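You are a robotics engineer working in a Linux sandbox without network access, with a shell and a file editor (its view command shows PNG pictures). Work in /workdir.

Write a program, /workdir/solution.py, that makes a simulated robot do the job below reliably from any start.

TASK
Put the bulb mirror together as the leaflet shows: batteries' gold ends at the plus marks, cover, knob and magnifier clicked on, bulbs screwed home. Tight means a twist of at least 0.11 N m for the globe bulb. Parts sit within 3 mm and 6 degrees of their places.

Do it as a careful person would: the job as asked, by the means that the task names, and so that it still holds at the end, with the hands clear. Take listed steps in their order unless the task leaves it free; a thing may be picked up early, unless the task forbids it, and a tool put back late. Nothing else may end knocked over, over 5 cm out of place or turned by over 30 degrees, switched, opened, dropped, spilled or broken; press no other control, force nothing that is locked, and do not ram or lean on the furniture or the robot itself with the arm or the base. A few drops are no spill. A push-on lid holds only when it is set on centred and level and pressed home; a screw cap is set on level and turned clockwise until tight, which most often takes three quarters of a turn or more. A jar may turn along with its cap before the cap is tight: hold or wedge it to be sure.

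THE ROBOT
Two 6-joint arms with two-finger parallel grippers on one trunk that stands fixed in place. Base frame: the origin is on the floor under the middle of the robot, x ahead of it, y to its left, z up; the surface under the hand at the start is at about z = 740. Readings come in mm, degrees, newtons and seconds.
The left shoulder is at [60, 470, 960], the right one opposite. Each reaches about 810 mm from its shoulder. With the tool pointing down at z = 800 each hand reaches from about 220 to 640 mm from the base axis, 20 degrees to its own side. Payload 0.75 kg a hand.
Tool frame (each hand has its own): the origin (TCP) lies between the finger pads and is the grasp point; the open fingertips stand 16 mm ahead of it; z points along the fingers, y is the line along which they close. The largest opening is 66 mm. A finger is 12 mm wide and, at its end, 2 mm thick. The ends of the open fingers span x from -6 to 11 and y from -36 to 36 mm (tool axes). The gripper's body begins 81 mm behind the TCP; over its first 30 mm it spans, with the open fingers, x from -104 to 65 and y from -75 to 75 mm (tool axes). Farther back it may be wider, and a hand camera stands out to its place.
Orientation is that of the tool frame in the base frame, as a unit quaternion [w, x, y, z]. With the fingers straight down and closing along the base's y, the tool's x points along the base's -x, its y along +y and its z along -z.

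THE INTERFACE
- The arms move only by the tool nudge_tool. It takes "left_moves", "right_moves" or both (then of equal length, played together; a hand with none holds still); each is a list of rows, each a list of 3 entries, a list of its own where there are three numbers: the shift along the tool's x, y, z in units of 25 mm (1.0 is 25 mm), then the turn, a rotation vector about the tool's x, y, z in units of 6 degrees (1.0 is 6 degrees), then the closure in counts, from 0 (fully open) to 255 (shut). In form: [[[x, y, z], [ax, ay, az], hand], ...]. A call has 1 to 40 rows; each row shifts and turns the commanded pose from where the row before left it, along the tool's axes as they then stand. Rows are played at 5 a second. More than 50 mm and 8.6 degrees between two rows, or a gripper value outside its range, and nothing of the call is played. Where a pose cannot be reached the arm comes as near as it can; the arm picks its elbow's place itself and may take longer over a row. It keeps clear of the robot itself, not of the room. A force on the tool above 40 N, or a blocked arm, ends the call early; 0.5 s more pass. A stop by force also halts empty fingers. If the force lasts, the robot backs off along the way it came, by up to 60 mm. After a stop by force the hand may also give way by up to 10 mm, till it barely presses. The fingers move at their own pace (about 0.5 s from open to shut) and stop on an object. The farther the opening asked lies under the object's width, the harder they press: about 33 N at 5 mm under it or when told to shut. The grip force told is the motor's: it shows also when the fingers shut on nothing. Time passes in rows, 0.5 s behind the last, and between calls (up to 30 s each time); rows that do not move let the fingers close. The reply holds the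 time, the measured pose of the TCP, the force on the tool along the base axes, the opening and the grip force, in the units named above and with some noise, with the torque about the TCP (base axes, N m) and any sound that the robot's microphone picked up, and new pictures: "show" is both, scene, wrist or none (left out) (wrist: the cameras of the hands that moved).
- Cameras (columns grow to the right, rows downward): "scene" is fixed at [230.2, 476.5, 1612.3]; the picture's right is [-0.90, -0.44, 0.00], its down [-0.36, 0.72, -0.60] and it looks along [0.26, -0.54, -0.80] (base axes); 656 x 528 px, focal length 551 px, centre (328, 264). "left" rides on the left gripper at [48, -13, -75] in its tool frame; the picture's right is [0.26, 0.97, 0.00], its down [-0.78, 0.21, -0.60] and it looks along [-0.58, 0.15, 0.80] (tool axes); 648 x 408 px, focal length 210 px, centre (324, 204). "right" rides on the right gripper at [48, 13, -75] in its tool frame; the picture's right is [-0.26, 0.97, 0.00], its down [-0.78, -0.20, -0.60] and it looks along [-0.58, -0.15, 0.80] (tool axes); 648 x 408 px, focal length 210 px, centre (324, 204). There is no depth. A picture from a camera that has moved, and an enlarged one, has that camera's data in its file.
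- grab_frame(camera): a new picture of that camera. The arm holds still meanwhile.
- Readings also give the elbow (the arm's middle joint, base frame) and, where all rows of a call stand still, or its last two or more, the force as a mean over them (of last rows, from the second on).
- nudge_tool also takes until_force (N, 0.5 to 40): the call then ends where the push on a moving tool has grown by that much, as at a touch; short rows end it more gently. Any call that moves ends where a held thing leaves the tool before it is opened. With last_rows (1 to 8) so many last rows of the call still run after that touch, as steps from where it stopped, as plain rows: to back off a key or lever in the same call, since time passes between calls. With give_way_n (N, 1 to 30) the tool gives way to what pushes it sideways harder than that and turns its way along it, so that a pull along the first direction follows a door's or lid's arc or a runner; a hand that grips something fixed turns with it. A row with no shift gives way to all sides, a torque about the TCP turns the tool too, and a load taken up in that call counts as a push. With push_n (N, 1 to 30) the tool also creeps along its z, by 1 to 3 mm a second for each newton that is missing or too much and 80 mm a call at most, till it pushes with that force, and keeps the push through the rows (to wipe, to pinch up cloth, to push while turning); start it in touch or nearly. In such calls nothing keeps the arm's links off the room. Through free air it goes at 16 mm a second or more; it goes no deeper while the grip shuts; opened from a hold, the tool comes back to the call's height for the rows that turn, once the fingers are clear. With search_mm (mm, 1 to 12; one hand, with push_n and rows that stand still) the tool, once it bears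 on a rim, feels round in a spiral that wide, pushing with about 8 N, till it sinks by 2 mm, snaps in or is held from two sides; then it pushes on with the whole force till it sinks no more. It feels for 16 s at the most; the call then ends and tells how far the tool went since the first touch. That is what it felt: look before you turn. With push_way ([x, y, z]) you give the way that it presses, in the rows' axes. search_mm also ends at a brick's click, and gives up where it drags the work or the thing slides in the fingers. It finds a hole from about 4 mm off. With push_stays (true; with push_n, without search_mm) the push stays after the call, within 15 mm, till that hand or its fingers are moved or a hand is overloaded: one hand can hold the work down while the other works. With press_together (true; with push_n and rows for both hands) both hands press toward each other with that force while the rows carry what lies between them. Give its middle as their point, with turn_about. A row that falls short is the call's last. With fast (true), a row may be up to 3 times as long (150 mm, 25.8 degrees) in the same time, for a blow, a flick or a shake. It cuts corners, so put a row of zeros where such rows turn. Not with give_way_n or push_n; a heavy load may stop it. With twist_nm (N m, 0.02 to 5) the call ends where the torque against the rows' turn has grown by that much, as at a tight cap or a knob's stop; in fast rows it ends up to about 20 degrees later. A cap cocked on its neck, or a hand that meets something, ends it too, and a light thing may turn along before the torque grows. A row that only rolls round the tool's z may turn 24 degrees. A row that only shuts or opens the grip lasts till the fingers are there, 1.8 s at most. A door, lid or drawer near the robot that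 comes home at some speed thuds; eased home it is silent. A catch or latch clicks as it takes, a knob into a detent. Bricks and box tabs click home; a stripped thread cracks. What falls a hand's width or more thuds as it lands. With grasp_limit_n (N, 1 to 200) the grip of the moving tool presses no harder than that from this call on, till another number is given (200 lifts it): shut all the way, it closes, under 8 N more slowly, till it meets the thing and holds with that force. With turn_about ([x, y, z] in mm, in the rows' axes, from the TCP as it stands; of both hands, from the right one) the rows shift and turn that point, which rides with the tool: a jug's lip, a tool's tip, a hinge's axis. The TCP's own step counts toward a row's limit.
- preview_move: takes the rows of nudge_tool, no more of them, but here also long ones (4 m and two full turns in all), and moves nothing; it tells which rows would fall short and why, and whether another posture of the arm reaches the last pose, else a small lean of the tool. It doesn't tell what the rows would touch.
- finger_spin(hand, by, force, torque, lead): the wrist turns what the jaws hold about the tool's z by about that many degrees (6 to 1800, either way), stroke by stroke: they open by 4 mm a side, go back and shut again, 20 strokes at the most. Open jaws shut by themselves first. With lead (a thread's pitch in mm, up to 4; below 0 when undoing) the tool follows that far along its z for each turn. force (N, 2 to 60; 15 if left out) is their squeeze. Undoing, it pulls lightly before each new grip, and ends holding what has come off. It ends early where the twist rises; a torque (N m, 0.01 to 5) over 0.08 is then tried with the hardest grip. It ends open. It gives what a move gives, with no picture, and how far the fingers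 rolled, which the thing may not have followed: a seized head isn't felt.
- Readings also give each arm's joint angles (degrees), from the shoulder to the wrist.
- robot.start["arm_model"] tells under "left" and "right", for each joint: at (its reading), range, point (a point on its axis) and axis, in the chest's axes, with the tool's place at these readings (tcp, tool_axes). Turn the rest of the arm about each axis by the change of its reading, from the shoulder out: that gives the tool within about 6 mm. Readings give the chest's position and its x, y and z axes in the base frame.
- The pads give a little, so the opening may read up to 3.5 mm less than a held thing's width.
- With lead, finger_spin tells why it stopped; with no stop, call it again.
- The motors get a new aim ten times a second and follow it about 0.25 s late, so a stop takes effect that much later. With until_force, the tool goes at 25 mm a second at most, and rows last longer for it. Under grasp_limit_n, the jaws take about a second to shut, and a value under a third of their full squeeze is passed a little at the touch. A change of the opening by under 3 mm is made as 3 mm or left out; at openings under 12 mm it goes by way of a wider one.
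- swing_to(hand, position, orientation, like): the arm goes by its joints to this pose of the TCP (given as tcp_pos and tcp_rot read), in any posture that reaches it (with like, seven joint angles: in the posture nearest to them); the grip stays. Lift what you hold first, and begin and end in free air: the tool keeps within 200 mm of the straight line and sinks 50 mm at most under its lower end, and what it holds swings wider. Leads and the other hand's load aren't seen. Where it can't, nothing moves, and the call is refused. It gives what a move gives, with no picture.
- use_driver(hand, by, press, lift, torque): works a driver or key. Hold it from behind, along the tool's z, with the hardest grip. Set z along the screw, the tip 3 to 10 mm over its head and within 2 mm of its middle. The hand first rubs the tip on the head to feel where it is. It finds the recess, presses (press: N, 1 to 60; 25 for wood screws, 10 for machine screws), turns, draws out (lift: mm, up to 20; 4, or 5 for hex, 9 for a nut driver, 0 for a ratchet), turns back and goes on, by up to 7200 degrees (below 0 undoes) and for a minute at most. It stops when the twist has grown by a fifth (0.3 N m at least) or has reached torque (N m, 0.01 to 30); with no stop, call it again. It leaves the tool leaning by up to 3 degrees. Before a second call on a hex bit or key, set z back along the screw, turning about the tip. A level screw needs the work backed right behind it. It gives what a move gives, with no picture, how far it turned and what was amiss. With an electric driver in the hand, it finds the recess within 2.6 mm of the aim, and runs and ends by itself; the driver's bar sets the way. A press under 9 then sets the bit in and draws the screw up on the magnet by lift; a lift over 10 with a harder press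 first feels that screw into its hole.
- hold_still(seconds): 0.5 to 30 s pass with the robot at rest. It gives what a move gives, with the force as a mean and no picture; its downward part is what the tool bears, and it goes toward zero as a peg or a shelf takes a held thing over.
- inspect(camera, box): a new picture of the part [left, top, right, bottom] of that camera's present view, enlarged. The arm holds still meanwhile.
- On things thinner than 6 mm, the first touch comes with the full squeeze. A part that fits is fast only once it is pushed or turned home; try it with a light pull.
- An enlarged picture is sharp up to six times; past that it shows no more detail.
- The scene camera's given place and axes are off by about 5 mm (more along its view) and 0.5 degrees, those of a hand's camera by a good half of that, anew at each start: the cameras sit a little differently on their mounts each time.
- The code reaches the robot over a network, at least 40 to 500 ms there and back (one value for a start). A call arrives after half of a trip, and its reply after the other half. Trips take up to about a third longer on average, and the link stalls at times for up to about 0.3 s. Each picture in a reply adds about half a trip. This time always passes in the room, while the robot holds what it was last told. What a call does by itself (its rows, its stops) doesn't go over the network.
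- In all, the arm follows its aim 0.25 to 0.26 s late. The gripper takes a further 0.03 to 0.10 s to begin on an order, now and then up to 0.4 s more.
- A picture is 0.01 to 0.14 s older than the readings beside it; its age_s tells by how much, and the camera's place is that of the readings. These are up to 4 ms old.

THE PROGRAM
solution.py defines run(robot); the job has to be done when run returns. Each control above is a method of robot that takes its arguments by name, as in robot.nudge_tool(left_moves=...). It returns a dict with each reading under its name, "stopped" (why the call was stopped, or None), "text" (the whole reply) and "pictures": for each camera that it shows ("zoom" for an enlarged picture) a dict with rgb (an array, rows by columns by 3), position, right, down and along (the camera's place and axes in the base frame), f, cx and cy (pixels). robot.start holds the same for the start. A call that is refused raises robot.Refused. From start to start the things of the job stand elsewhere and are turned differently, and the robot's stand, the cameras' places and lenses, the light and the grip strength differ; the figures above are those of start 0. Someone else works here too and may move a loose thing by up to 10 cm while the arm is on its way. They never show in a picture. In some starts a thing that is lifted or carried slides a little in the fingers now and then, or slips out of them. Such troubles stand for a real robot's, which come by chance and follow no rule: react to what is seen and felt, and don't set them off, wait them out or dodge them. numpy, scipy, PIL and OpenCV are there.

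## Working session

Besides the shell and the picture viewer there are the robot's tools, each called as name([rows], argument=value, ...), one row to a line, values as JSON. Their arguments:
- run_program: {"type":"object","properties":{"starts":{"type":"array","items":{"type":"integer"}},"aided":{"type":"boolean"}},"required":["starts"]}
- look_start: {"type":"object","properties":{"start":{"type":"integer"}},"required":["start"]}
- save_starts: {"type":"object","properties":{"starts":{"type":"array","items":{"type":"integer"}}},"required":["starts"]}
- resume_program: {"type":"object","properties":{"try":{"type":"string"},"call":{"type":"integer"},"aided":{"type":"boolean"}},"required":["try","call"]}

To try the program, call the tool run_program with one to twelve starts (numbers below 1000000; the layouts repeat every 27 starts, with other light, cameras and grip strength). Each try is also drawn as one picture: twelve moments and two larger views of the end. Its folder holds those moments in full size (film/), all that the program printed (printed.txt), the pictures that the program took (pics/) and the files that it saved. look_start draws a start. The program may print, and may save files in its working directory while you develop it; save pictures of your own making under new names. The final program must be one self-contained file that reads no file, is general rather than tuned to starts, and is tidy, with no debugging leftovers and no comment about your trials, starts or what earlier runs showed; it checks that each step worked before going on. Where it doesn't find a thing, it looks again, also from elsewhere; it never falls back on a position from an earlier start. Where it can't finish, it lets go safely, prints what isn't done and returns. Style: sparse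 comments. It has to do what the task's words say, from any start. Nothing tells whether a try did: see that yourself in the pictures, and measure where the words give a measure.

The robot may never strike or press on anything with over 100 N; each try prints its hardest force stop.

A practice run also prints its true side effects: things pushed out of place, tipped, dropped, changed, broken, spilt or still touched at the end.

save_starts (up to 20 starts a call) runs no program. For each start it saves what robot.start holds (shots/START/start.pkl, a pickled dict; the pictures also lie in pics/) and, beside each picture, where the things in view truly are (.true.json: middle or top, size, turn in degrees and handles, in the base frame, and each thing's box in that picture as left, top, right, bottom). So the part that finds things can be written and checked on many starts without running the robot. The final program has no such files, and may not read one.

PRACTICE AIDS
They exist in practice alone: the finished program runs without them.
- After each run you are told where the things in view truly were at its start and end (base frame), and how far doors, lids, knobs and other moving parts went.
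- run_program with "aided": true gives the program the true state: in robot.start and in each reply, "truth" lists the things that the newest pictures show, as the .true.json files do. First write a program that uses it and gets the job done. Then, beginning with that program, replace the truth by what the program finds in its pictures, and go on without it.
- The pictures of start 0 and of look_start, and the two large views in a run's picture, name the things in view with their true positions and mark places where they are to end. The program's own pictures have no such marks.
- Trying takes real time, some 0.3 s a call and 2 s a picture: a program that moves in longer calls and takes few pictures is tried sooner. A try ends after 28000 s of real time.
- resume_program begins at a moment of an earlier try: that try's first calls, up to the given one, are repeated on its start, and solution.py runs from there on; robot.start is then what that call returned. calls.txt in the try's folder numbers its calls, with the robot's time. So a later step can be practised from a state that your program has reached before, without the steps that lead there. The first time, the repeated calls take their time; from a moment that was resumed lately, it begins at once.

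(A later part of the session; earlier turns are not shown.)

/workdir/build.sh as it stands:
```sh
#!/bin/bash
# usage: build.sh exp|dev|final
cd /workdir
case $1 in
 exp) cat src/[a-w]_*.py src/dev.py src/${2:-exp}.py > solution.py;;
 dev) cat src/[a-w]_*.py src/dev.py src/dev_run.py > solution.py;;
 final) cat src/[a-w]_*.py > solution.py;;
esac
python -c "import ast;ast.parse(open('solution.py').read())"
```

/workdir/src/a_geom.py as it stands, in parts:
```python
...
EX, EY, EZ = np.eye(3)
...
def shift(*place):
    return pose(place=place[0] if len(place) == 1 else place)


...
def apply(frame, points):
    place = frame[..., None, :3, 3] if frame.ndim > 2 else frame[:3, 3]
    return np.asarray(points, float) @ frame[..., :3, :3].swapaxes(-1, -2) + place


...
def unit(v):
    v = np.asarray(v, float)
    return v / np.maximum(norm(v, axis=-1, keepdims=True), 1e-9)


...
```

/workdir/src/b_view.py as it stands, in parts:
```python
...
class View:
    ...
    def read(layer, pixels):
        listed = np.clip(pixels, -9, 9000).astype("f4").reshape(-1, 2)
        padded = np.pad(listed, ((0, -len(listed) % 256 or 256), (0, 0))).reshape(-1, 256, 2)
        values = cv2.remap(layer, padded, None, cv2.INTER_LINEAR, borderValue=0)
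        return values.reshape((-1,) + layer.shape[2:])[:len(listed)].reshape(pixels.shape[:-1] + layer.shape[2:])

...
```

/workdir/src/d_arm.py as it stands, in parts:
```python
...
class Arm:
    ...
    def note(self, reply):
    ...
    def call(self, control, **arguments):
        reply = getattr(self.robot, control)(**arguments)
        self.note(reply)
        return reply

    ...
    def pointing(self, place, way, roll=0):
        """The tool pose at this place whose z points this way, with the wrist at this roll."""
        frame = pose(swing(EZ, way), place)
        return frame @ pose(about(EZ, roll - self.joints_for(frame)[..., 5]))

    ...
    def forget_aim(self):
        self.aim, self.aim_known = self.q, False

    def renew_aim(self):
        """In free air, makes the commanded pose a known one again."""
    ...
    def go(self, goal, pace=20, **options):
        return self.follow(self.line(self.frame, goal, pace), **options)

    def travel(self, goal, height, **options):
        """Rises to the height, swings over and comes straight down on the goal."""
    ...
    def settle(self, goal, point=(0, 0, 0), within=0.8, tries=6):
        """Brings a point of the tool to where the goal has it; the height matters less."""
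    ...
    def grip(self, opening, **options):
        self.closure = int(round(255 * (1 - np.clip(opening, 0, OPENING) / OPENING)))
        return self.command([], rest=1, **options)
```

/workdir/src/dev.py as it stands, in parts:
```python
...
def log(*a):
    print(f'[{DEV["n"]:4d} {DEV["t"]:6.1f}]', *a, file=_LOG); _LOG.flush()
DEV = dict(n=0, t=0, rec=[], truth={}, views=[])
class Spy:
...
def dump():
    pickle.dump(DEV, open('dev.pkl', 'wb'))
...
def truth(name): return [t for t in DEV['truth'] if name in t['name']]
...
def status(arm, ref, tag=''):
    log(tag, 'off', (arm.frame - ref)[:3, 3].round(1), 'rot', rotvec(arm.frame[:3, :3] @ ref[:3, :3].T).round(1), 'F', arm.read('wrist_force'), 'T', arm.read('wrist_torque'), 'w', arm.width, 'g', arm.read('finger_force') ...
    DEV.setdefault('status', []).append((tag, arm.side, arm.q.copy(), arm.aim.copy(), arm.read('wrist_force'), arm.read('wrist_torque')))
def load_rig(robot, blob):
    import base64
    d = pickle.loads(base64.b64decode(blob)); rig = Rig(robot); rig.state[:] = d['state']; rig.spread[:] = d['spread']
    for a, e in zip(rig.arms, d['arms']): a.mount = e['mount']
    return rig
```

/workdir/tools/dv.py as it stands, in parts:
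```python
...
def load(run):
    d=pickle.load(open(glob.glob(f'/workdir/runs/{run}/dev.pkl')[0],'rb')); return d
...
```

```bash
cd /workdir && rm src/exp2.py src/x_core.py && grep -v "fit_mirror\|truth" runs/015_start0/log.txt | sed -e 's/ e \[.*//' -e 's/  */ /g' | cut -c1-230 | head -75; grep -n "finger_spin\|swing" runs/015_start0/calls.txt | cut -c1-140 | head
```

```text
[ 3 5.0] plan 3.9725373179649406 [26.9 39.08 76.73 3.13 39.07 -1.99] [ 35.89 48.85 103.37 3.06 55.91 7.16] tilt 0.0
[ 10 17.3] grasp [-0.1 -0. 0.4] rot [0.1 0. 0.2] F [-0.7 -0.7 2. ] w 44.9
[ 11 18.5] shut [-0. -0. 0.1] rot [-0.1 0.1 0.2] F [-3.3 -1.8 3.7] w 27.0
[ 17 29.0] above [0.7 0. 9.4] rot [ 0.1 -0.1 0.1] F [ 2.3 3. -0.2] w 27.0
[ 19 37.2] text: nudge_tool the right tool went since the first touch: [-4.2, -0.1, -9.5] | heard: snap | stopped in row 3 (right hand): it sank and bears again, or is held from two sides; the commanded pose is now the measured on
[ 19 37.2] searched [-0.2 -0.6 -1.2] rot [ 0.6 -1.1 -0.3] F [-2. -1. 3.9] w 27.0
[ 26 47.1] bear5 [-0.4 -0.4 -0.6] rot [-0.2 0. -0. ] F [ 2.7 1.8 10.8] w 0.0
[ 27 48.1] bear10 [-0.3 -0.4 -0.6] rot [-0.2 0. -0. ] F [ 3.2 2.2 17.7] w 0.0
[ 28 49.1] bear15 [-0.3 -0.5 -0.6] rot [-0.2 0. -0. ] F [ 5.8 3.6 22.4] w 0.0
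[ 29 50.1] bear20 [-0.3 -0.7 -0.7] rot [-0. 0. -0.1] F [ 8.3 5.2 28.5] w 0.0
[ 30 51.1] bear25 [-0.3 -0.9 -0.7] rot [ 0.2 -0.2 -0.1] F [ 9.9 6.9 34.9] w 0.0
[ 31 52.6] text: nudge_tool stopped in row 1 (right hand): the force on the tool passed its limit at 41 N (the readings are from after the stop); the commanded pose is now the measured one
[ 31 52.6] bear30 [-1.3 0.1 -1. ] rot [ 0.2 -0.3 -0. ] F [1. 2.3 0.5] w 0.0
[ 32 54.8] plan -1.4573706882048205 [-5.05 44.84 91.69 -4.75 21.68 12.84] [25.26 45.93 99.95 6.7 28.54 -6.29] tilt 26.999999999999996
[ 41 70.0] grasp [ 0.9 -0.4 0.8] rot [-0.1 -0.2 -0. ] F [ 1.6 -0.2 -0.8] w 55.7
[ 42 71.7] shut [ 0.4 -0.1 0.7] rot [0. 0. 0.1] F [ 0.6 0. -0.1] w 35.1
[ 51 85.9] above [ 0.2 -0. 18.5] rot [ 0.1 -0.1 0.1] F [ 0.6 -0.1 -0.3] w 35.1
[ 53 87.5] d+13 [ 0.7 -0.2 12.9] rot [ 0.2 0.1 -0. ] F [-2.3 -0.7 4.5] w 35.1
[ 54 88.5] d+9 [ 1.4 1. 13. ] rot [ 0.3 -0.6 -0.2] F [-1.7 -1.8 7.8] w 35.1
[ 55 89.5] d+5 [ 1.9 1.3 12.7] rot [ 0.1 -0.8 -0.1] F [-3.2 -1. 9.3] w 35.1
[ 56 90.6] d+1 [ 2.6 1.6 12.1] rot [ 0.4 -0.9 -0. ] F [-3.7 -2. 11.7] w 35.1
[ 64 101.9] regrasp [-0.6 -0.3 -0.8] rot [-0.3 0.1 0.2] F [-3.3 -1.3 -1. ] w 54.2
[ 65 159.0] text: finger_spin fingers rolled: 360.0 | strokes: 4
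[ 65 159.0] spin [ 0.8 2.3 -8.7] rot [-0.6 -0.2 1.8] F [1.7 0. 1.5] w 66.1
[ 67 196.0] text: finger_spin fingers rolled: 360.0 | strokes: 4
[ 67 196.0] spin [ -2.2 -0.6 -10.5] rot [-0.9 0.3 -1.8] F [2.2 1. 0.1] w 66.1
[ 69 244.6] text: finger_spin fingers rolled: 331.0 | strokes: 6 | stopped: the twist at the wrist rose to the torque asked for
[ 69 244.6] spin [ -2.9 -1.6 -20. ] rot [ -1.1 -0.6 -45. ] F [0.7 0.3 0.1] w 50.2
[ 71 258.4] text: finger_spin fingers rolled: 0.0 | strokes: 2 | stopped: the twist at the wrist rose to the torque asked for
[ 71 258.4] spin [ -3.4 -1.5 -20.1] rot [ -1.1 -0.6 -47.7] F [-0.6 -0.2 0.4] w 48.1
[ 73 272.2] text: finger_spin fingers rolled: 0.0 | strokes: 2 | stopped: the twist at the wrist rose to the torque asked for
[ 73 272.2] spin [ -3.8 -1.1 -19.9] rot [ -1.1 -0.4 -50.7] F [-0.8 -0.1 -1. ] w 48.1
[ 77 279.8] plan 0.6388466977409544 [-42.81 53.11 103.35 -15.63 60.99 -47.55] [ -49.71 75.8 155.43 -11.99 70.56 -139.5 ] tilt 14.0
[ 84 292.7] grasp [ 1. 0.5 -0.7] rot [-0.1 -0. -0. ] F [ 0.2 0.3 -1.4] w 31.9
[ 85 294.1] shut [ 1.1 0.1 -0.3] rot [-0.1 -0. -0. ] F [ 2.4 -1.3 -0.3] w 12.8
[ 94 309.7] above [-2.2 1.9 11.9] rot [ 0.5 0.4 -0. ] F [-2.7 4.6 0.3] w 12.8
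[ 96 311.2] d+10 [ 1.8 -1.8 11.1] rot [-0.2 -0.4 0.1] F [0.4 1.4 4. ] w 12.8
[ 97 312.2] d+6 [ 2.2 -0.7 7.1] rot [-0.3 -0.3 0.1] F [ 0. -0.4 0.7] w 12.8
[ 98 313.2] d+3 [ 0.3 -0.7 4.3] rot [-0.2 -0. -0.2] F [-8.9 10.9 5.4] w 12.8
[ 99 314.2] bear4 [-1.1 -0.2 1.4] rot [ 0.2 0.4 -0.3] F [-3.7 2.4 8.7] w 12.8
[ 100 315.4] text: nudge_tool heard: snap
[ 100 315.4] bear8 [-1.5 -0.4 -0.7] rot [-0.1 0.3 -0.3] F [ 0.1 -2.4 13.4] w 12.8
[ 101 316.4] bear12 [-1.4 -0.3 -0.7] rot [-0.3 0.2 -0.3] F [ 8.6 -12.9 19.5] w 12.8
[ 108 325.8] bear5 [ 1. -1. 1.] rot [-0.3 -0. -0. ] F [-2.2 1.4 10.7] w 0.0
[ 109 326.8] bear10 [ 0.9 -1.2 0.9] rot [-0.2 0. 0.1] F [ 0.3 -1.5 14.5] w 0.0
[ 110 327.9] bear15 [ 0.7 -1. 0.7] rot [-0.4 0.2 0.2] F [ 11.8 -15.4 23. ] w 0.0
[ 111 328.9] bear20 [ 0.4 -0.7 0.9] rot [-0.3 0.3 0.2] F [ 1.3 -3.6 21.2] w 0.0
[ 112 330.1] text: nudge_tool stopped in row 1 (left hand): the force on the tool passed its limit at 40 N (the readings are from after the stop); the commanded pose is now the measured one
[ 112 330.1] bear25 [0.1 0.4 1.3] rot [-0.1 0.4 0.2] F [-2.4 2.5 0.3] w 0.0
[ 113 331.8] text: nudge_tool stopped in row 2 (left hand): the force on the tool passed its limit at 40 N (the readings are from after the stop); the commanded pose is now the measured one
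[ 113 331.8] bear30 [-1.5 0.8 1.1] rot [-0.5 0.3 0.3] F [-1.7 0.9 3.5] w 0.0
[ 114 334.2] plan -3.4613984955629022 [-51.03 61.96 114.43 42.58 41.01 92.97] [ -49.12 75.86 149.5 -30.75 51.53 -127.5 ] tilt 34.00000000000001
[ 124 357.2] grasp [ 2.8 -6.3 20.3] rot [-1.5 -1.3 0.2] F [-18.2 15.2 26.8] w 30.2
[ 125 358.4] shut [ 2.2 -4.5 9.4] rot [-0.7 -0.8 -0.3] F [-6.9 3.2 17. ] w 11.0
[ 126 360.3] text: nudge_tool stopped in row 3 (left hand): the held thing left the tool; the commanded pose is now the measured one
[ 137 383.2] above [ 1.2 1. 17.3] rot [ 0.1 -0.1 0.1] F [-1.8 2.5 -2.8] w 0.0
[ 139 384.9] d+10 [-2.4 0.1 5.1] rot [0.4 0.2 0. ] F [-0.7 1.5 1.5] w 0.0
[ 140 385.9] d+6 [ 0.3 -0.2 2.9] rot [0. 0.4 0. ] F [-7.2 6.8 1.6] w 0.0
[ 141 386.9] d+3 [0.1 0.5 1.7] rot [0.2 0.5 0. ] F [ 7.7 -7.1 -2.3] w 0.0
[ 142 387.9] bear4 [-3.6 5. -9.4] rot [ 0.9 1. -0.2] F [ 4.6 -2.8 8.1] w 0.0
[ 143 388.9] bear8 [-3.5 4.5 -9.3] rot [ 0.4 0.9 -0. ] F [ 0.7 3.1 17. ] w 0.0
[ 144 390.0] bear12 [-3.4 4.5 -9.3] rot [0.4 0.9 0. ] F [ 0.4 2.5 22.9] w 0.0
[ 151 399.8] bear5 [ -4.8 4.2 -10.7] rot [ 1. 0.9 -0.2] F [ 1.8 -2.1 5.7] w 0.0
[ 152 400.7] bear10 [ -4.8 4.2 -10.8] rot [ 0.9 1. -0.1] F [ 9. -10.8 12.2] w 0.0
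[ 153 401.7] bear15 [ -5. 4.3 -10.7] rot [0.8 0.8 0.2] F [ 9.7 -13.7 15.5] w 0.0
[ 154 402.7] bear20 [ -4.9 4.6 -10.7] rot [0.7 1. 0.3] F [ 10.6 -13.3 20.4] w 0.0
[ 155 403.7] bear25 [ -4.8 4.6 -10.6] rot [0.7 1.3 0.3] F [ 2.5 -5.9 21.5] w 0.0
[ 156 404.7] bear30 [ -4.9 4.6 -10.8] rot [0.6 1.7 0.6] F [ 15.4 -19. 31.7] w 0.0
[ 157 407.3] plan -1.287783696077657 [-38.82 61.69 120.33 11.16 80.78 27.64] [ -49.4 75.13 152. -20.22 60.79 -134.95] tilt 23.99999999999999
[ 164 423.8] grasp [-0.5 -0.3 -1.1] rot [0. 0.1 0.2] F [-4.6 4.6 1.7] w 46.1
[ 165 425.5] shut [-0.6 -0.2 -1.8] rot [0.3 0.1 0.2] F [-4. 2.6 1.4] w 28.1
[ 174 443.6] above [ 0.3 -0. 17.8] rot [-0.1 -0.1 0.2] F [ 4.5 -3.6 -0.6] w 28.1
[ 176 445.3] d+15 [ 0.9 -1.3 16.4] rot [-0.3 -0.1 0.3] F [-6.1 7.1 0.3] w 28.1
[ 177 446.3] d+10 [ 0.2 -0.8 10.1] rot [0.1 0.2 0.2] F [-5.3 6.5 1.2] w 28.1
[ 178 447.3] d+6 [ 0.4 -1. 10.1] rot [0. 0.1 0.2] F [-5.2 4.5 1.7] w 28.1
2:2 2.0 s swing_to
5:5 7.0 s swing_to
22:22 41.8 s swing_to
34:34 57.6 s swing_to
65:65 159.0 s finger_spin
67:67 196.0 s finger_spin
69:69 244.6 s finger_spin
71:71 258.4 s finger_spin
73:73 272.2 s finger_spin
76:76 275.5 s swing_to
```

```bash
cd /workdir && cat > src/exp.py <<'EOF'
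def bulb_state(arm, G, tag):
    arm.call('grab_frame', camera='right')
    t = min(truth('globe bulb'), key=lambda t: norm(np.array(t['centre']) - G[:3, 3]))
    log(tag, 'bulb', {k: v for k, v in t.items() if k not in ('name', 'size', 'box')})
def run(robot):
    now = robot.start
    robot = Spy(robot)
    try:
        robot.start = pickle.load(open('/workdir/shots/0/start.pkl', 'rb'))
        ns = {}; exec(open('/workdir/src/state0.py').read(), ns)
        rig = load_rig(robot, ns['STATE0']); arm = rig.right; M = rig.mirror
        for a in rig.arms: a.note(now); a.forget_aim()
        arm.closure = 46
        arm.go(shift(0, 0, 40) @ arm.frame, learn=False); arm.renew_aim()
        centre = apply(M, [118, 25, 51]); out = unit((centre - arm.shoulder) * [1, 1, 0])
        way = -EZ * math.cos(math.radians(20)) + out * math.sin(math.radians(20))
        def at(roll, down): return arm.pointing(centre - down * EZ, way, roll) @ shift(0, 0, -9)
        G = at(-120, 0)
        arm.travel(shift(0, 0, 30) @ G, 860); arm.go(G); arm.settle(G); status(arm, G, 'at'); bulb_state(arm, G, 'start')
        for k in range(7):
            down = min(9, 1.87 * (k + 0.5)); G = at(-120, down)
            arm.go(G); t0 = DEV['t']
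            arm.grip(0, grasp_limit_n=8); status(arm, G, 'shut')
            for half in range(2):
                r = arm.call('nudge_tool', right_moves=[[[0, 0, 0], [0, 0, 4], 255]] * 5, show='none')
                arm.aim = arm.aim + [0, 0, 0, 0, 0, 120]
                status(arm, at(120 * half, down), 'rolled')
            arm.grip(48)
            r = arm.call('nudge_tool', right_moves=[[[0, 0, 0], [0, 0, -4], arm.closure]] * 10, show='none')
            arm.aim = arm.aim - [0, 0, 0, 0, 0, 240]
            if r['stopped']: arm.forget_aim()
            bulb_state(arm, G, 'stroke %d %.1f s' % (k, DEV['t'] - t0))
        G = arm.pointing(centre - 9 * EZ, -EZ, -60) @ shift(0, 0, -9)
        arm.go(shift(0, 0, 30) @ arm.frame); arm.travel(shift(0, 0, 20) @ G, 850); arm.go(G); arm.settle(G)
        arm.grip(50, grasp_limit_n=200)
        for torque in (0.12, 0.2, 0.3, 0.45, 0.7):
            arm.call('finger_spin', hand='right', by=180, force=15, torque=torque); status(arm, G, 'spin %g' % torque); bulb_state(arm, G, 'spun')
    except Exception:
        log(traceback.format_exc()); print(traceback.format_exc())
    dump()
EOF
./build.sh exp; sed -n 60,66p runs/015_start0/calls.txt
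```

```text
60 97.2 s nudge_tool
61 98.9 s nudge_tool
62 99.9 s nudge_tool
63 100.9 s nudge_tool
64 101.9 s nudge_tool
65 159.0 s finger_spin
66 159.3 s grab_frame
```

resume_program(try="015_start0", call=64, aided=true)

```text
start 0: the program ran to its end; ended at 226 s after 75 calls; force stops 1, the hardest at 41 N; side effects: none; picture: runs/017_start0/film.png
truly, at the start (base frame, mm): bulb mirror middle [525.0, -100.0, 762.0], turned -90.0 degrees; battery middle [347.0, 133.0, 747.0], turned -170.0 degrees; battery middle [491.0, 73.0, 747.0], turned 1.0 degrees; battery cover middle [437.0, 219.0, 756.0], turned 106.0 degrees; dimmer knob middle [386.0, -294.0, 748.0], turned -58.0 degrees; round magnifier middle [506.0, -521.0, 755.0], turned 7.0 degrees; globe bulb middle [526.0, 309.0, 762.0], turned 63.0 degrees; globe bulb middle [595.0, 297.0, 760.0], turned 105.0 degrees; globe bulb middle [587.0, 152.0, 775.0], turned -85.0 degrees; globe bulb middle [543.0, -378.0, 760.0], turned -85.0 degrees; globe bulb middle [521.0, -449.0, 760.0], turned -173.0 degrees; globe bulb middle [580.0, -515.0, 775.0], turned -85.0 degrees; battery tray middle [536.0, 213.0, 749.0], turned -85.0 degrees
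truly, at the end (base frame, mm): bulb mirror middle [543.0, -75.0, 762.0], turned -82.0 degrees; battery middle [347.0, 133.0, 747.0], turned -170.0 degrees; battery middle [491.0, 84.0, 747.0], turned 1.0 degrees; battery cover middle [437.0, 219.0, 756.0], turned 106.0 degrees; dimmer knob middle [464.0, -172.0, 774.0], turned -50.0 degrees; round magnifier middle [505.0, -521.0, 755.0], turned 6.0 degrees; globe bulb middle [526.0, 309.0, 762.0], turned 63.0 degrees; globe bulb middle [595.0, 297.0, 760.0], turned 105.0 degrees; globe bulb middle [587.0, 152.0, 775.0], turned -85.0 degrees; globe bulb middle [542.0, -378.0, 760.0], turned -85.0 degrees; globe bulb middle [520.0, -448.0, 760.0], turned -174.0 degrees; globe bulb middle [584.0, -188.0, 797.0], turned -32.0 degrees; bulb tray middle [529.0, -454.0, 749.0], turned -86.0 degrees; mirror leaflet middle [846.0, -89.0, 873.0], turned -91.0 degrees; battery tray middle [536.0, 213.0, 749.0], turned -85.0 degrees; blue pyjama top middle [693.0, 529.0, 776.0], its own corners (two of the hem, then the upper outer ends) [[614.0, 525.0, 745.0], [686.0, 533.0, 745.0], [742.0, 431.0, 745.0], [638.0, 606.0, 745.0]], the middle of its top edge [777.0, 506.0, 749.0], 20% lying open
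```

```bash
cd /workdir && sed -e 's/ e \[.*//' -e 's/  */ /g' runs/017_start0/log.txt | cut -c1-220 | head -70
```

```text
[ 5 112.0] at off [-0.1 0.5 -0.1] rot [ 0.1 -0.2 0. ] F [-1.4 -1. -1.2] T [-0.02 0.07 -0.02] w 54.2 g 0.1
[ 6 112.0] start bulb {'centre': [550.0, -218.0, 805.0], 'yaw': -45.0, 'tilt': 0, 'foot_top_z': [775.0, 836.0]}
[ 8 115.7] shut off [-0.2 0.8 -1.1] rot [-0.1 -0. 0.2] F [-1.6 0.2 2. ] T [-0.01 -0.03 0.01] w 35.7 g 7.4
[ 9 117.5] rolled off [ 1. 0.4 -0.7] rot [-0.6 -0.3 1.2] F [-0.6 0.6 0.8] T [-0.12 -0.21 0.05] w 36.0 g 8.2
[ 10 119.4] rolled off [ 0.8 -0. -1.1] rot [-0.5 -0.1 0.8] F [ 0.5 -0.3 1.5] T [-0.16 -0.01 0.07] w 35.7 g 7.5
[ 13 123.2] stroke 0 9.7 s bulb {'centre': [550.0, -218.0, 803.0], 'yaw': 71.0, 'tilt': 0, 'foot_top_z': [773.0, 834.0]}
[ 15 126.4] shut off [ 0.1 -0.2 -0. ] rot [ 0.1 -0.3 0.1] F [ 5.4 2.2 -0.3] T [-0.14 0.18 -0.01] w 35.7 g 7.6
[ 16 128.2] rolled off [0.4 0.1 1.5] rot [-0.2 -0.5 1.5] F [ 1.7 1.1 -0.2] T [-0.19 -0.04 0.02] w 36.0 g 8.5
[ 17 130.0] rolled off [-0.2 -0.7 1.3] rot [-0.3 -0.2 1. ] F [2.2 0.2 0.4] T [ 0. -0.05 0. ] w 35.7 g 7.5
[ 20 134.1] stroke 1 9.5 s bulb {'centre': [550.0, -218.0, 801.0], 'yaw': -170.0, 'tilt': 0, 'foot_top_z': [771.0, 832.0]}
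[ 22 137.3] shut off [ 1.6 -0.3 -0.8] rot [-0.2 0.2 0.4] F [-8. -2.6 1.1] T [ 0.17 -0.15 -0.04] w 35.7 g 7.8
[ 23 139.1] rolled off [ 0.4 0.1 -3. ] rot [-0.7 0.1 1.4] F [ 0. 0.4 -0.4] T [-0.17 0.02 0. ] w 35.7 g 7.2
[ 24 141.0] rolled off [ 1.1 1.1 -2.3] rot [-0.5 0. 1.2] F [-1. -0.6 0.2] T [-0.14 0.03 0.07] w 35.7 g 7.3
[ 27 145.0] stroke 2 9.5 s bulb {'centre': [550.0, -218.0, 800.0], 'yaw': -48.0, 'tilt': 0, 'foot_top_z': [769.0, 830.0]}
[ 29 148.2] shut off [-0.3 0.3 0.6] rot [ 0.2 -0.2 -0.2] F [ 5. 3.3 -0.3] T [-0.02 0.15 -0.02] w 35.7 g 8.0
[ 30 150.5] rolled off [0.7 0.2 2.9] rot [ 0.2 -0.6 0.4] F [3.8 0.6 0. ] T [-0.14 -0.03 0.04] w 36.0 g 4.9
[ 31 152.3] rolled off [-0.3 -1.5 1.9] rot [-0.3 -0.2 0.9] F [-1.1 -1. -4.2] T [-0.01 -0.15 0.02] w 36.0 g 5.8
[ 34 156.3] stroke 3 9.9 s bulb {'centre': [550.0, -218.0, 798.0], 'yaw': 70.0, 'tilt': 0, 'foot_top_z': [767.0, 828.0]}
[ 36 160.4] shut off [-0.5 0.5 0.6] rot [-0.2 -0.1 0.4] F [-2. -0.3 0.8] T [ 0.05 -0.2 0.01] w 35.4 g 8.1
[ 37 162.2] rolled off [-0. -0.5 -0.2] rot [-0.7 -0. 2. ] F [-5. -3. 1.1] T [-0.09 -0.17 0.21] w 36.5 g 7.2
[ 38 164.8] text: nudge_tool stopped in row 5 (right hand): the held thing left the tool; the commanded pose is now the measured one
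[ 38 164.8] rolled off [-0.3 8. 2.4] rot [ 0.1 -0.5 1.3] F [ 1.9 0.7 -2.2] T [-0.05 0.07 0.07] w 33.6 g 6.6
[ 41 168.8] stroke 4 10.9 s bulb {'centre': [579.0, -193.0, 797.0], 'yaw': -33.0, 'tilt': 0, 'foot_top_z': [766.0, 827.0]}
[ 43 174.2] shut off [-1.9 8.8 5.8] rot [ 0.6 -0.9 1.3] F [ 0.8 0.2 -1.3] T [ 0.02 -0.02 0. ] w 0.0 g 6.7
[ 44 176.1] rolled off [-2. 9.2 7.2] rot [ 0.6 -1.3 1.7] F [ 3.6 2.1 -2.4] T [ 0.04 -0.06 -0.02] w 0.0 g 7.3
[ 45 177.8] rolled off [-2.1 9.5 7.7] rot [ 0.5 -1.2 1.9] F [ 2.4 1.3 -0.2] T [-0.02 0.14 0.02] w 0.0 g 7.2
[ 48 181.9] stroke 5 11.3 s bulb {'centre': [583.0, -189.0, 797.0], 'yaw': -31.0, 'tilt': 0, 'foot_top_z': [766.0, 827.0]}
[ 50 187.5] shut off [1.5 6.3 6.5] rot [ 0.2 -0.8 0.7] F [-2.3 -1.4 -0.6] T [ 0.02 0.01 -0.03] w 0.0 g 1.0
[ 51 189.3] rolled off [1.2 7.2 6.5] rot [ 0.2 -0.9 1.6] F [-0.8 0.7 0.3] T [-0.03 0.04 0.02] w 0.0 g 0.9
[ 52 191.3] rolled off [1.5 7.5 6.7] rot [ 0.2 -0.6 1.3] F [-1.4 -0.2 2.2] T [-0.08 0.04 0.01] w 0.0 g 0.7
[ 55 195.2] stroke 6 11.5 s bulb {'centre': [584.0, -188.0, 797.0], 'yaw': -32.0, 'tilt': 0, 'foot_top_z': [766.0, 827.0]}
[ 66 214.1] text: finger_spin fingers rolled: 0.0 | strokes: 0 | stopped: the jaws are shut, and hold nothing
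[ 66 214.1] spin 0.12 off [-1.5 3.2 1.7] rot [0.1 0. 0.2] F [ 0.7 0. -0.7] T [ 0.06 -0.06 0.02] w 0.0 g 6.8
[ 67 214.1] spun bulb {'centre': [584.0, -188.0, 797.0], 'yaw': -32.0, 'tilt': 0, 'foot_top_z': [766.0, 827.0]}
[ 68 216.9] text: finger_spin fingers rolled: 0.0 | strokes: 0 | stopped: the jaws are shut, and hold nothing
[ 68 216.9] spin 0.2 off [-1.4 3.2 2.1] rot [0.1 0. 0.2] F [ 0.7 -0.2 -0.3] T [-0.01 -0.09 0. ] w 0.0 g 7.5
[ 69 216.9] spun bulb {'centre': [584.0, -188.0, 797.0], 'yaw': -32.0, 'tilt': 0, 'foot_top_z': [766.0, 827.0]}
[ 70 219.8] text: finger_spin fingers rolled: 0.0 | strokes: 0 | stopped: the jaws are shut, and hold nothing
[ 70 219.8] spin 0.3 off [-1.2 3.3 2.5] rot [0.1 0. 0.2] F [ 0.9 0.3 -0.5] T [ 0.07 -0.02 0.03] w 0.0 g 7.0
[ 71 219.8] spun bulb {'centre': [584.0, -188.0, 797.0], 'yaw': -32.0, 'tilt': 0, 'foot_top_z': [766.0, 827.0]}
[ 72 222.5] text: finger_spin fingers rolled: 0.0 | strokes: 0 | stopped: the jaws are shut, and hold nothing
[ 72 222.5] spin 0.45 off [-1.2 3.4 2.8] rot [ 0.1 -0. 0.2] F [ 0.2 0.1 -0.4] T [ 0.04 -0.05 -0.03] w 0.0 g 7.0
[ 73 222.5] spun bulb {'centre': [584.0, -188.0, 797.0], 'yaw': -32.0, 'tilt': 0, 'foot_top_z': [766.0, 827.0]}
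[ 74 225.3] text: finger_spin fingers rolled: 0.0 | strokes: 0 | stopped: the jaws are shut, and hold nothing
[ 74 225.3] spin 0.7 off [-1.2 3.5 3. ] rot [ 0.1 -0. 0.2] F [ 0.3 -0.1 -0.9] T [ 0. -0.04 -0.04] w 0.0 g 7.3
[ 75 225.3] spun bulb {'centre': [584.0, -188.0, 797.0], 'yaw': -32.0, 'tilt': 0, 'foot_top_z': [766.0, 827.0]}
```

```bash
cd /workdir && python - <<'EOF'
s=open('src/exp.py').read()
a=s.index("        G = at(-120, 0)"); b=s.index("        G = arm.pointing(centre - 9")
s=s[:a]+'''        G = at(-120, 8.4)
        arm.travel(shift(0, 0, 30) @ G, 860); arm.go(G); arm.settle(G); status(arm, G, 'at'); bulb_state(arm, G, 'start')
        arm.grip(0, grasp_limit_n=8); status(arm, G, 'shut')
        r = arm.call('nudge_tool', right_moves=[[[0, 0, 0], [0, 0, 2], 255]] * 15, show='none', twist_nm=0.08)
        arm.forget_aim(); status(arm, G, 'rolled'); log('q', arm.q); bulb_state(arm, G, 'twist')
        for k in range(6):
            r = arm.call('nudge_tool', right_moves=[[[0, 0, 0], [0, 0, 0.5], 255]] + [[[0, 0, 0], [0, 0, 0], 255]] * 3, show='none')
            log('q5', arm.q[5], 'T', arm.read('wrist_torque'), 'F', arm.read('wrist_force')); bulb_state(arm, G, 'step')
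        arm.forget_aim(); arm.grip(50)
'''+s[b:]
s=s.replace("(0.12, 0.2, 0.3, 0.45, 0.7)","(0.12, 0.2, 0.3, 0.45, 0.7, 1.0)")
open('src/exp.py','w').write(s)
EOF
./build.sh exp; sed -n 96,99p runs/017_start0/calls.txt; head -3 runs/017_start0/calls.txt; wc -l runs/017_start0/calls.txt; sed -n 33,36p runs/017_start0/calls.txt
```

```text
96 153.5 s nudge_tool
97 156.3 s nudge_tool
98 156.6 s grab_frame
99 157.9 s nudge_tool
1 1.0 s nudge_tool
2 2.0 s swing_to
3 5.0 s nudge_tool
139 runs/017_start0/calls.txt
33 56.6 s nudge_tool
34 57.6 s swing_to
35 61.6 s nudge_tool
36 63.0 s nudge_tool
```

resume_program(try="017_start0", call=98, aided=true)

```text
start 0: the program ran to its end; ended at 288 s after 49 calls; force stops 0; side effects: none; picture: runs/018_start0/film.png
truly, at the start (base frame, mm): bulb mirror middle [525.0, -100.0, 762.0], turned -90.0 degrees; battery middle [347.0, 133.0, 747.0], turned -170.0 degrees; battery middle [491.0, 73.0, 747.0], turned 1.0 degrees; battery cover middle [437.0, 219.0, 756.0], turned 106.0 degrees; dimmer knob middle [386.0, -294.0, 748.0], turned -58.0 degrees; round magnifier middle [506.0, -521.0, 755.0], turned 7.0 degrees; globe bulb middle [526.0, 309.0, 762.0], turned 63.0 degrees; globe bulb middle [595.0, 297.0, 760.0], turned 105.0 degrees; globe bulb middle [587.0, 152.0, 775.0], turned -85.0 degrees; globe bulb middle [543.0, -378.0, 760.0], turned -85.0 degrees; globe bulb middle [521.0, -449.0, 760.0], turned -173.0 degrees; globe bulb middle [580.0, -515.0, 775.0], turned -85.0 degrees; battery tray middle [536.0, 213.0, 749.0], turned -85.0 degrees
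truly, at the end (base frame, mm): bulb mirror middle [522.0, -105.0, 762.0], turned -92.0 degrees; battery middle [347.0, 133.0, 747.0], turned -170.0 degrees; battery middle [491.0, 73.0, 747.0], turned 1.0 degrees; battery cover middle [437.0, 219.0, 756.0], turned 106.0 degrees; dimmer knob middle [427.0, -187.0, 774.0], turned -60.0 degrees; round magnifier middle [505.0, -521.0, 755.0], turned 6.0 degrees; globe bulb middle [526.0, 309.0, 762.0], turned 63.0 degrees; globe bulb middle [595.0, 297.0, 760.0], turned 105.0 degrees; globe bulb middle [587.0, 152.0, 775.0], turned -85.0 degrees; globe bulb middle [542.0, -378.0, 760.0], turned -85.0 degrees; globe bulb middle [520.0, -448.0, 760.0], turned -174.0 degrees; globe bulb middle [543.0, -224.0, 797.0], turned -44.0 degrees; bulb tray middle [529.0, -454.0, 749.0], turned -86.0 degrees; mirror leaflet middle [846.0, -89.0, 873.0], turned -91.0 degrees; battery tray middle [536.0, 213.0, 749.0], turned -85.0 degrees; blue pyjama top middle [693.0, 529.0, 776.0], its own corners (two of the hem, then the upper outer ends) [[614.0, 525.0, 745.0], [686.0, 533.0, 745.0], [742.0, 431.0, 745.0], [638.0, 606.0, 745.0]], the middle of its top edge [777.0, 506.0, 749.0], 20% lying open
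```

```bash
cd /workdir && sed -e 's/ e \[.*//' -e 's/  */ /g' -e "s/'tilt': 0, 'foot_top_z'//" runs/018_start0/log.txt | cut -c1-200 | head -70
```

```text
[ 8 166.9] at off [ 0.4 -0. -0.1] rot [0.1 0.2 0. ] F [0.8 0.7 0.8] T [ 0.08 -0.11 0. ] w 53.6 g 0.1
[ 9 166.9] start bulb {'centre': [550.0, -218.0, 798.0], 'yaw': 70.0, : [767.0, 828.0]}
[ 10 169.8] shut off [-0.8 0.7 -0.5] rot [-0.1 0.1 -0. ] F [0.5 2.2 0.9] T [ 0.13 -0.02 -0.03] w 35.7 g 5.5
[ 11 173.8] text: nudge_tool stopped in row 9 (right hand): the torque grew by the amount asked; the commanded pose is now the measured one
[ 11 173.8] rolled off [ 0.5 0.3 -0.7] rot [ 29.7 15.1 -91.8] F [ 0.5 -0.5 -0.8] T [ 0.05 -0.02 -0.11] w 35.7 g 5.7
[ 11 173.8] q [ 25.86 48.4 106.41 3.05 39.43 -22.12]
[ 12 173.8] twist bulb {'centre': [550.0, -218.0, 797.0], 'yaw': -27.0, : [766.0, 827.0]}
[ 13 175.9] q5 -19.962288731999838 T [-0.04 -0.07 0.13] F [-2.1 -1.8 -0.9]
[ 14 175.9] step bulb {'centre': [550.0, -218.0, 797.0], 'yaw': -28.0, : [766.0, 827.0]}
[ 15 177.9] q5 -16.987003089585006 T [-0.12 0. 0.14] F [0.9 0.6 0.5]
[ 16 177.9] step bulb {'centre': [550.0, -218.0, 797.0], 'yaw': -30.0, : [766.0, 827.0]}
[ 17 180.1] q5 -14.446650446520213 T [-0.17 0. 0.18] F [1.6 1. 0.7]
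[ 18 180.1] step bulb {'centre': [550.0, -218.0, 797.0], 'yaw': -31.0, : [766.0, 827.0]}
[ 19 182.2] q5 -11.123248244103118 T [-0.09 0. 0.18] F [0.9 0. 0.4]
[ 20 182.2] step bulb {'centre': [550.0, -218.0, 797.0], 'yaw': -33.0, : [766.0, 827.0]}
[ 21 184.2] q5 -8.248990524639673 T [-0.18 -0.03 0.17] F [1.3 0.5 0. ]
[ 22 184.2] step bulb {'centre': [550.0, -218.0, 797.0], 'yaw': -35.0, : [766.0, 827.0]}
[ 23 186.3] q5 -5.632860792997848 T [-0.14 -0.1 0.19] F [-1.6 -0.4 -0.7]
[ 24 186.3] step bulb {'centre': [550.0, -218.0, 797.0], 'yaw': -36.0, : [766.0, 827.0]}
[ 38 216.4] text: finger_spin fingers rolled: 0.0 | strokes: 2 | stopped: the twist at the wrist rose to the torque asked for
[ 38 216.4] spin 0.12 off [-0.2 0. -0.2] rot [-0.1 -0. -2.5] F [-2.7 -0.7 -0.7] T [ 0.07 -0.09 0.01] w 55.4 g 0.0
[ 39 216.4] spun bulb {'centre': [550.0, -218.0, 797.0], 'yaw': -41.0, : [766.0, 827.0]}
[ 40 229.9] text: finger_spin fingers rolled: 0.0 | strokes: 2 | stopped: the twist at the wrist rose to the torque asked for
[ 40 229.9] spin 0.2 off [-0. 0.4 0.4] rot [ -0.1 -0. -11.5] F [-2.2 -1.4 -0.2] T [ 0.07 -0.12 -0.05] w 55.4 g 0.1
[ 41 229.9] spun bulb {'centre': [550.0, -218.0, 797.0], 'yaw': -43.0, : [766.0, 827.0]}
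[ 42 244.1] text: finger_spin fingers rolled: 7.0 | strokes: 2 | stopped: the twist at the wrist rose to the torque asked for
[ 42 244.1] spin 0.3 off [0.4 1. 0.8] rot [ -0.2 -0.2 -33.6] F [-3.1 -0.3 -0.4] T [ 0.04 -0.07 -0.01] w 56.3 g 0.1
[ 43 244.1] spun bulb {'centre': [550.0, -218.0, 797.0], 'yaw': -43.0, : [766.0, 827.0]}
[ 44 261.5] text: finger_spin fingers rolled: 58.0 | strokes: 2 | stopped: the twist at the wrist rose to the torque asked for
[ 44 261.5] spin 0.45 off [-0.8 -0.2 -1.5] rot [ -0.6 -0.5 -65.5] F [-2.6 -1.6 -0.6] T [ 0.05 -0.09 -0.01] w 56.0 g 0.0
[ 45 261.5] spun bulb {'centre': [550.0, -218.0, 797.0], 'yaw': -45.0, : [766.0, 827.0]}
[ 46 284.8] text: finger_spin fingers rolled: 102.0 | strokes: 2 | stopped: the grip shut on nothing
[ 46 284.8] spin 0.7 off [ 4.9 12.3 11.5] rot [ -1.4 0.2 138.7] F [-1.6 -0.5 0. ] T [-0.01 0.07 0. ] w 0.0 g 25.8
[ 47 284.8] spun bulb {'centre': [543.0, -224.0, 797.0], 'yaw': -44.0, : [766.0, 827.0]}
[ 48 287.5] text: finger_spin fingers rolled: 0.0 | strokes: 0 | stopped: the jaws are shut, and hold nothing
[ 48 287.5] spin 1 off [ 5. 12.4 11.4] rot [ -1.5 0.1 138.7] F [-0.8 -1.3 0.7] T [-0.02 0.04 0. ] w 0.0 g 26.4
[ 49 287.5] spun bulb {'centre': [543.0, -224.0, 797.0], 'yaw': -44.0, : [766.0, 827.0]}
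```

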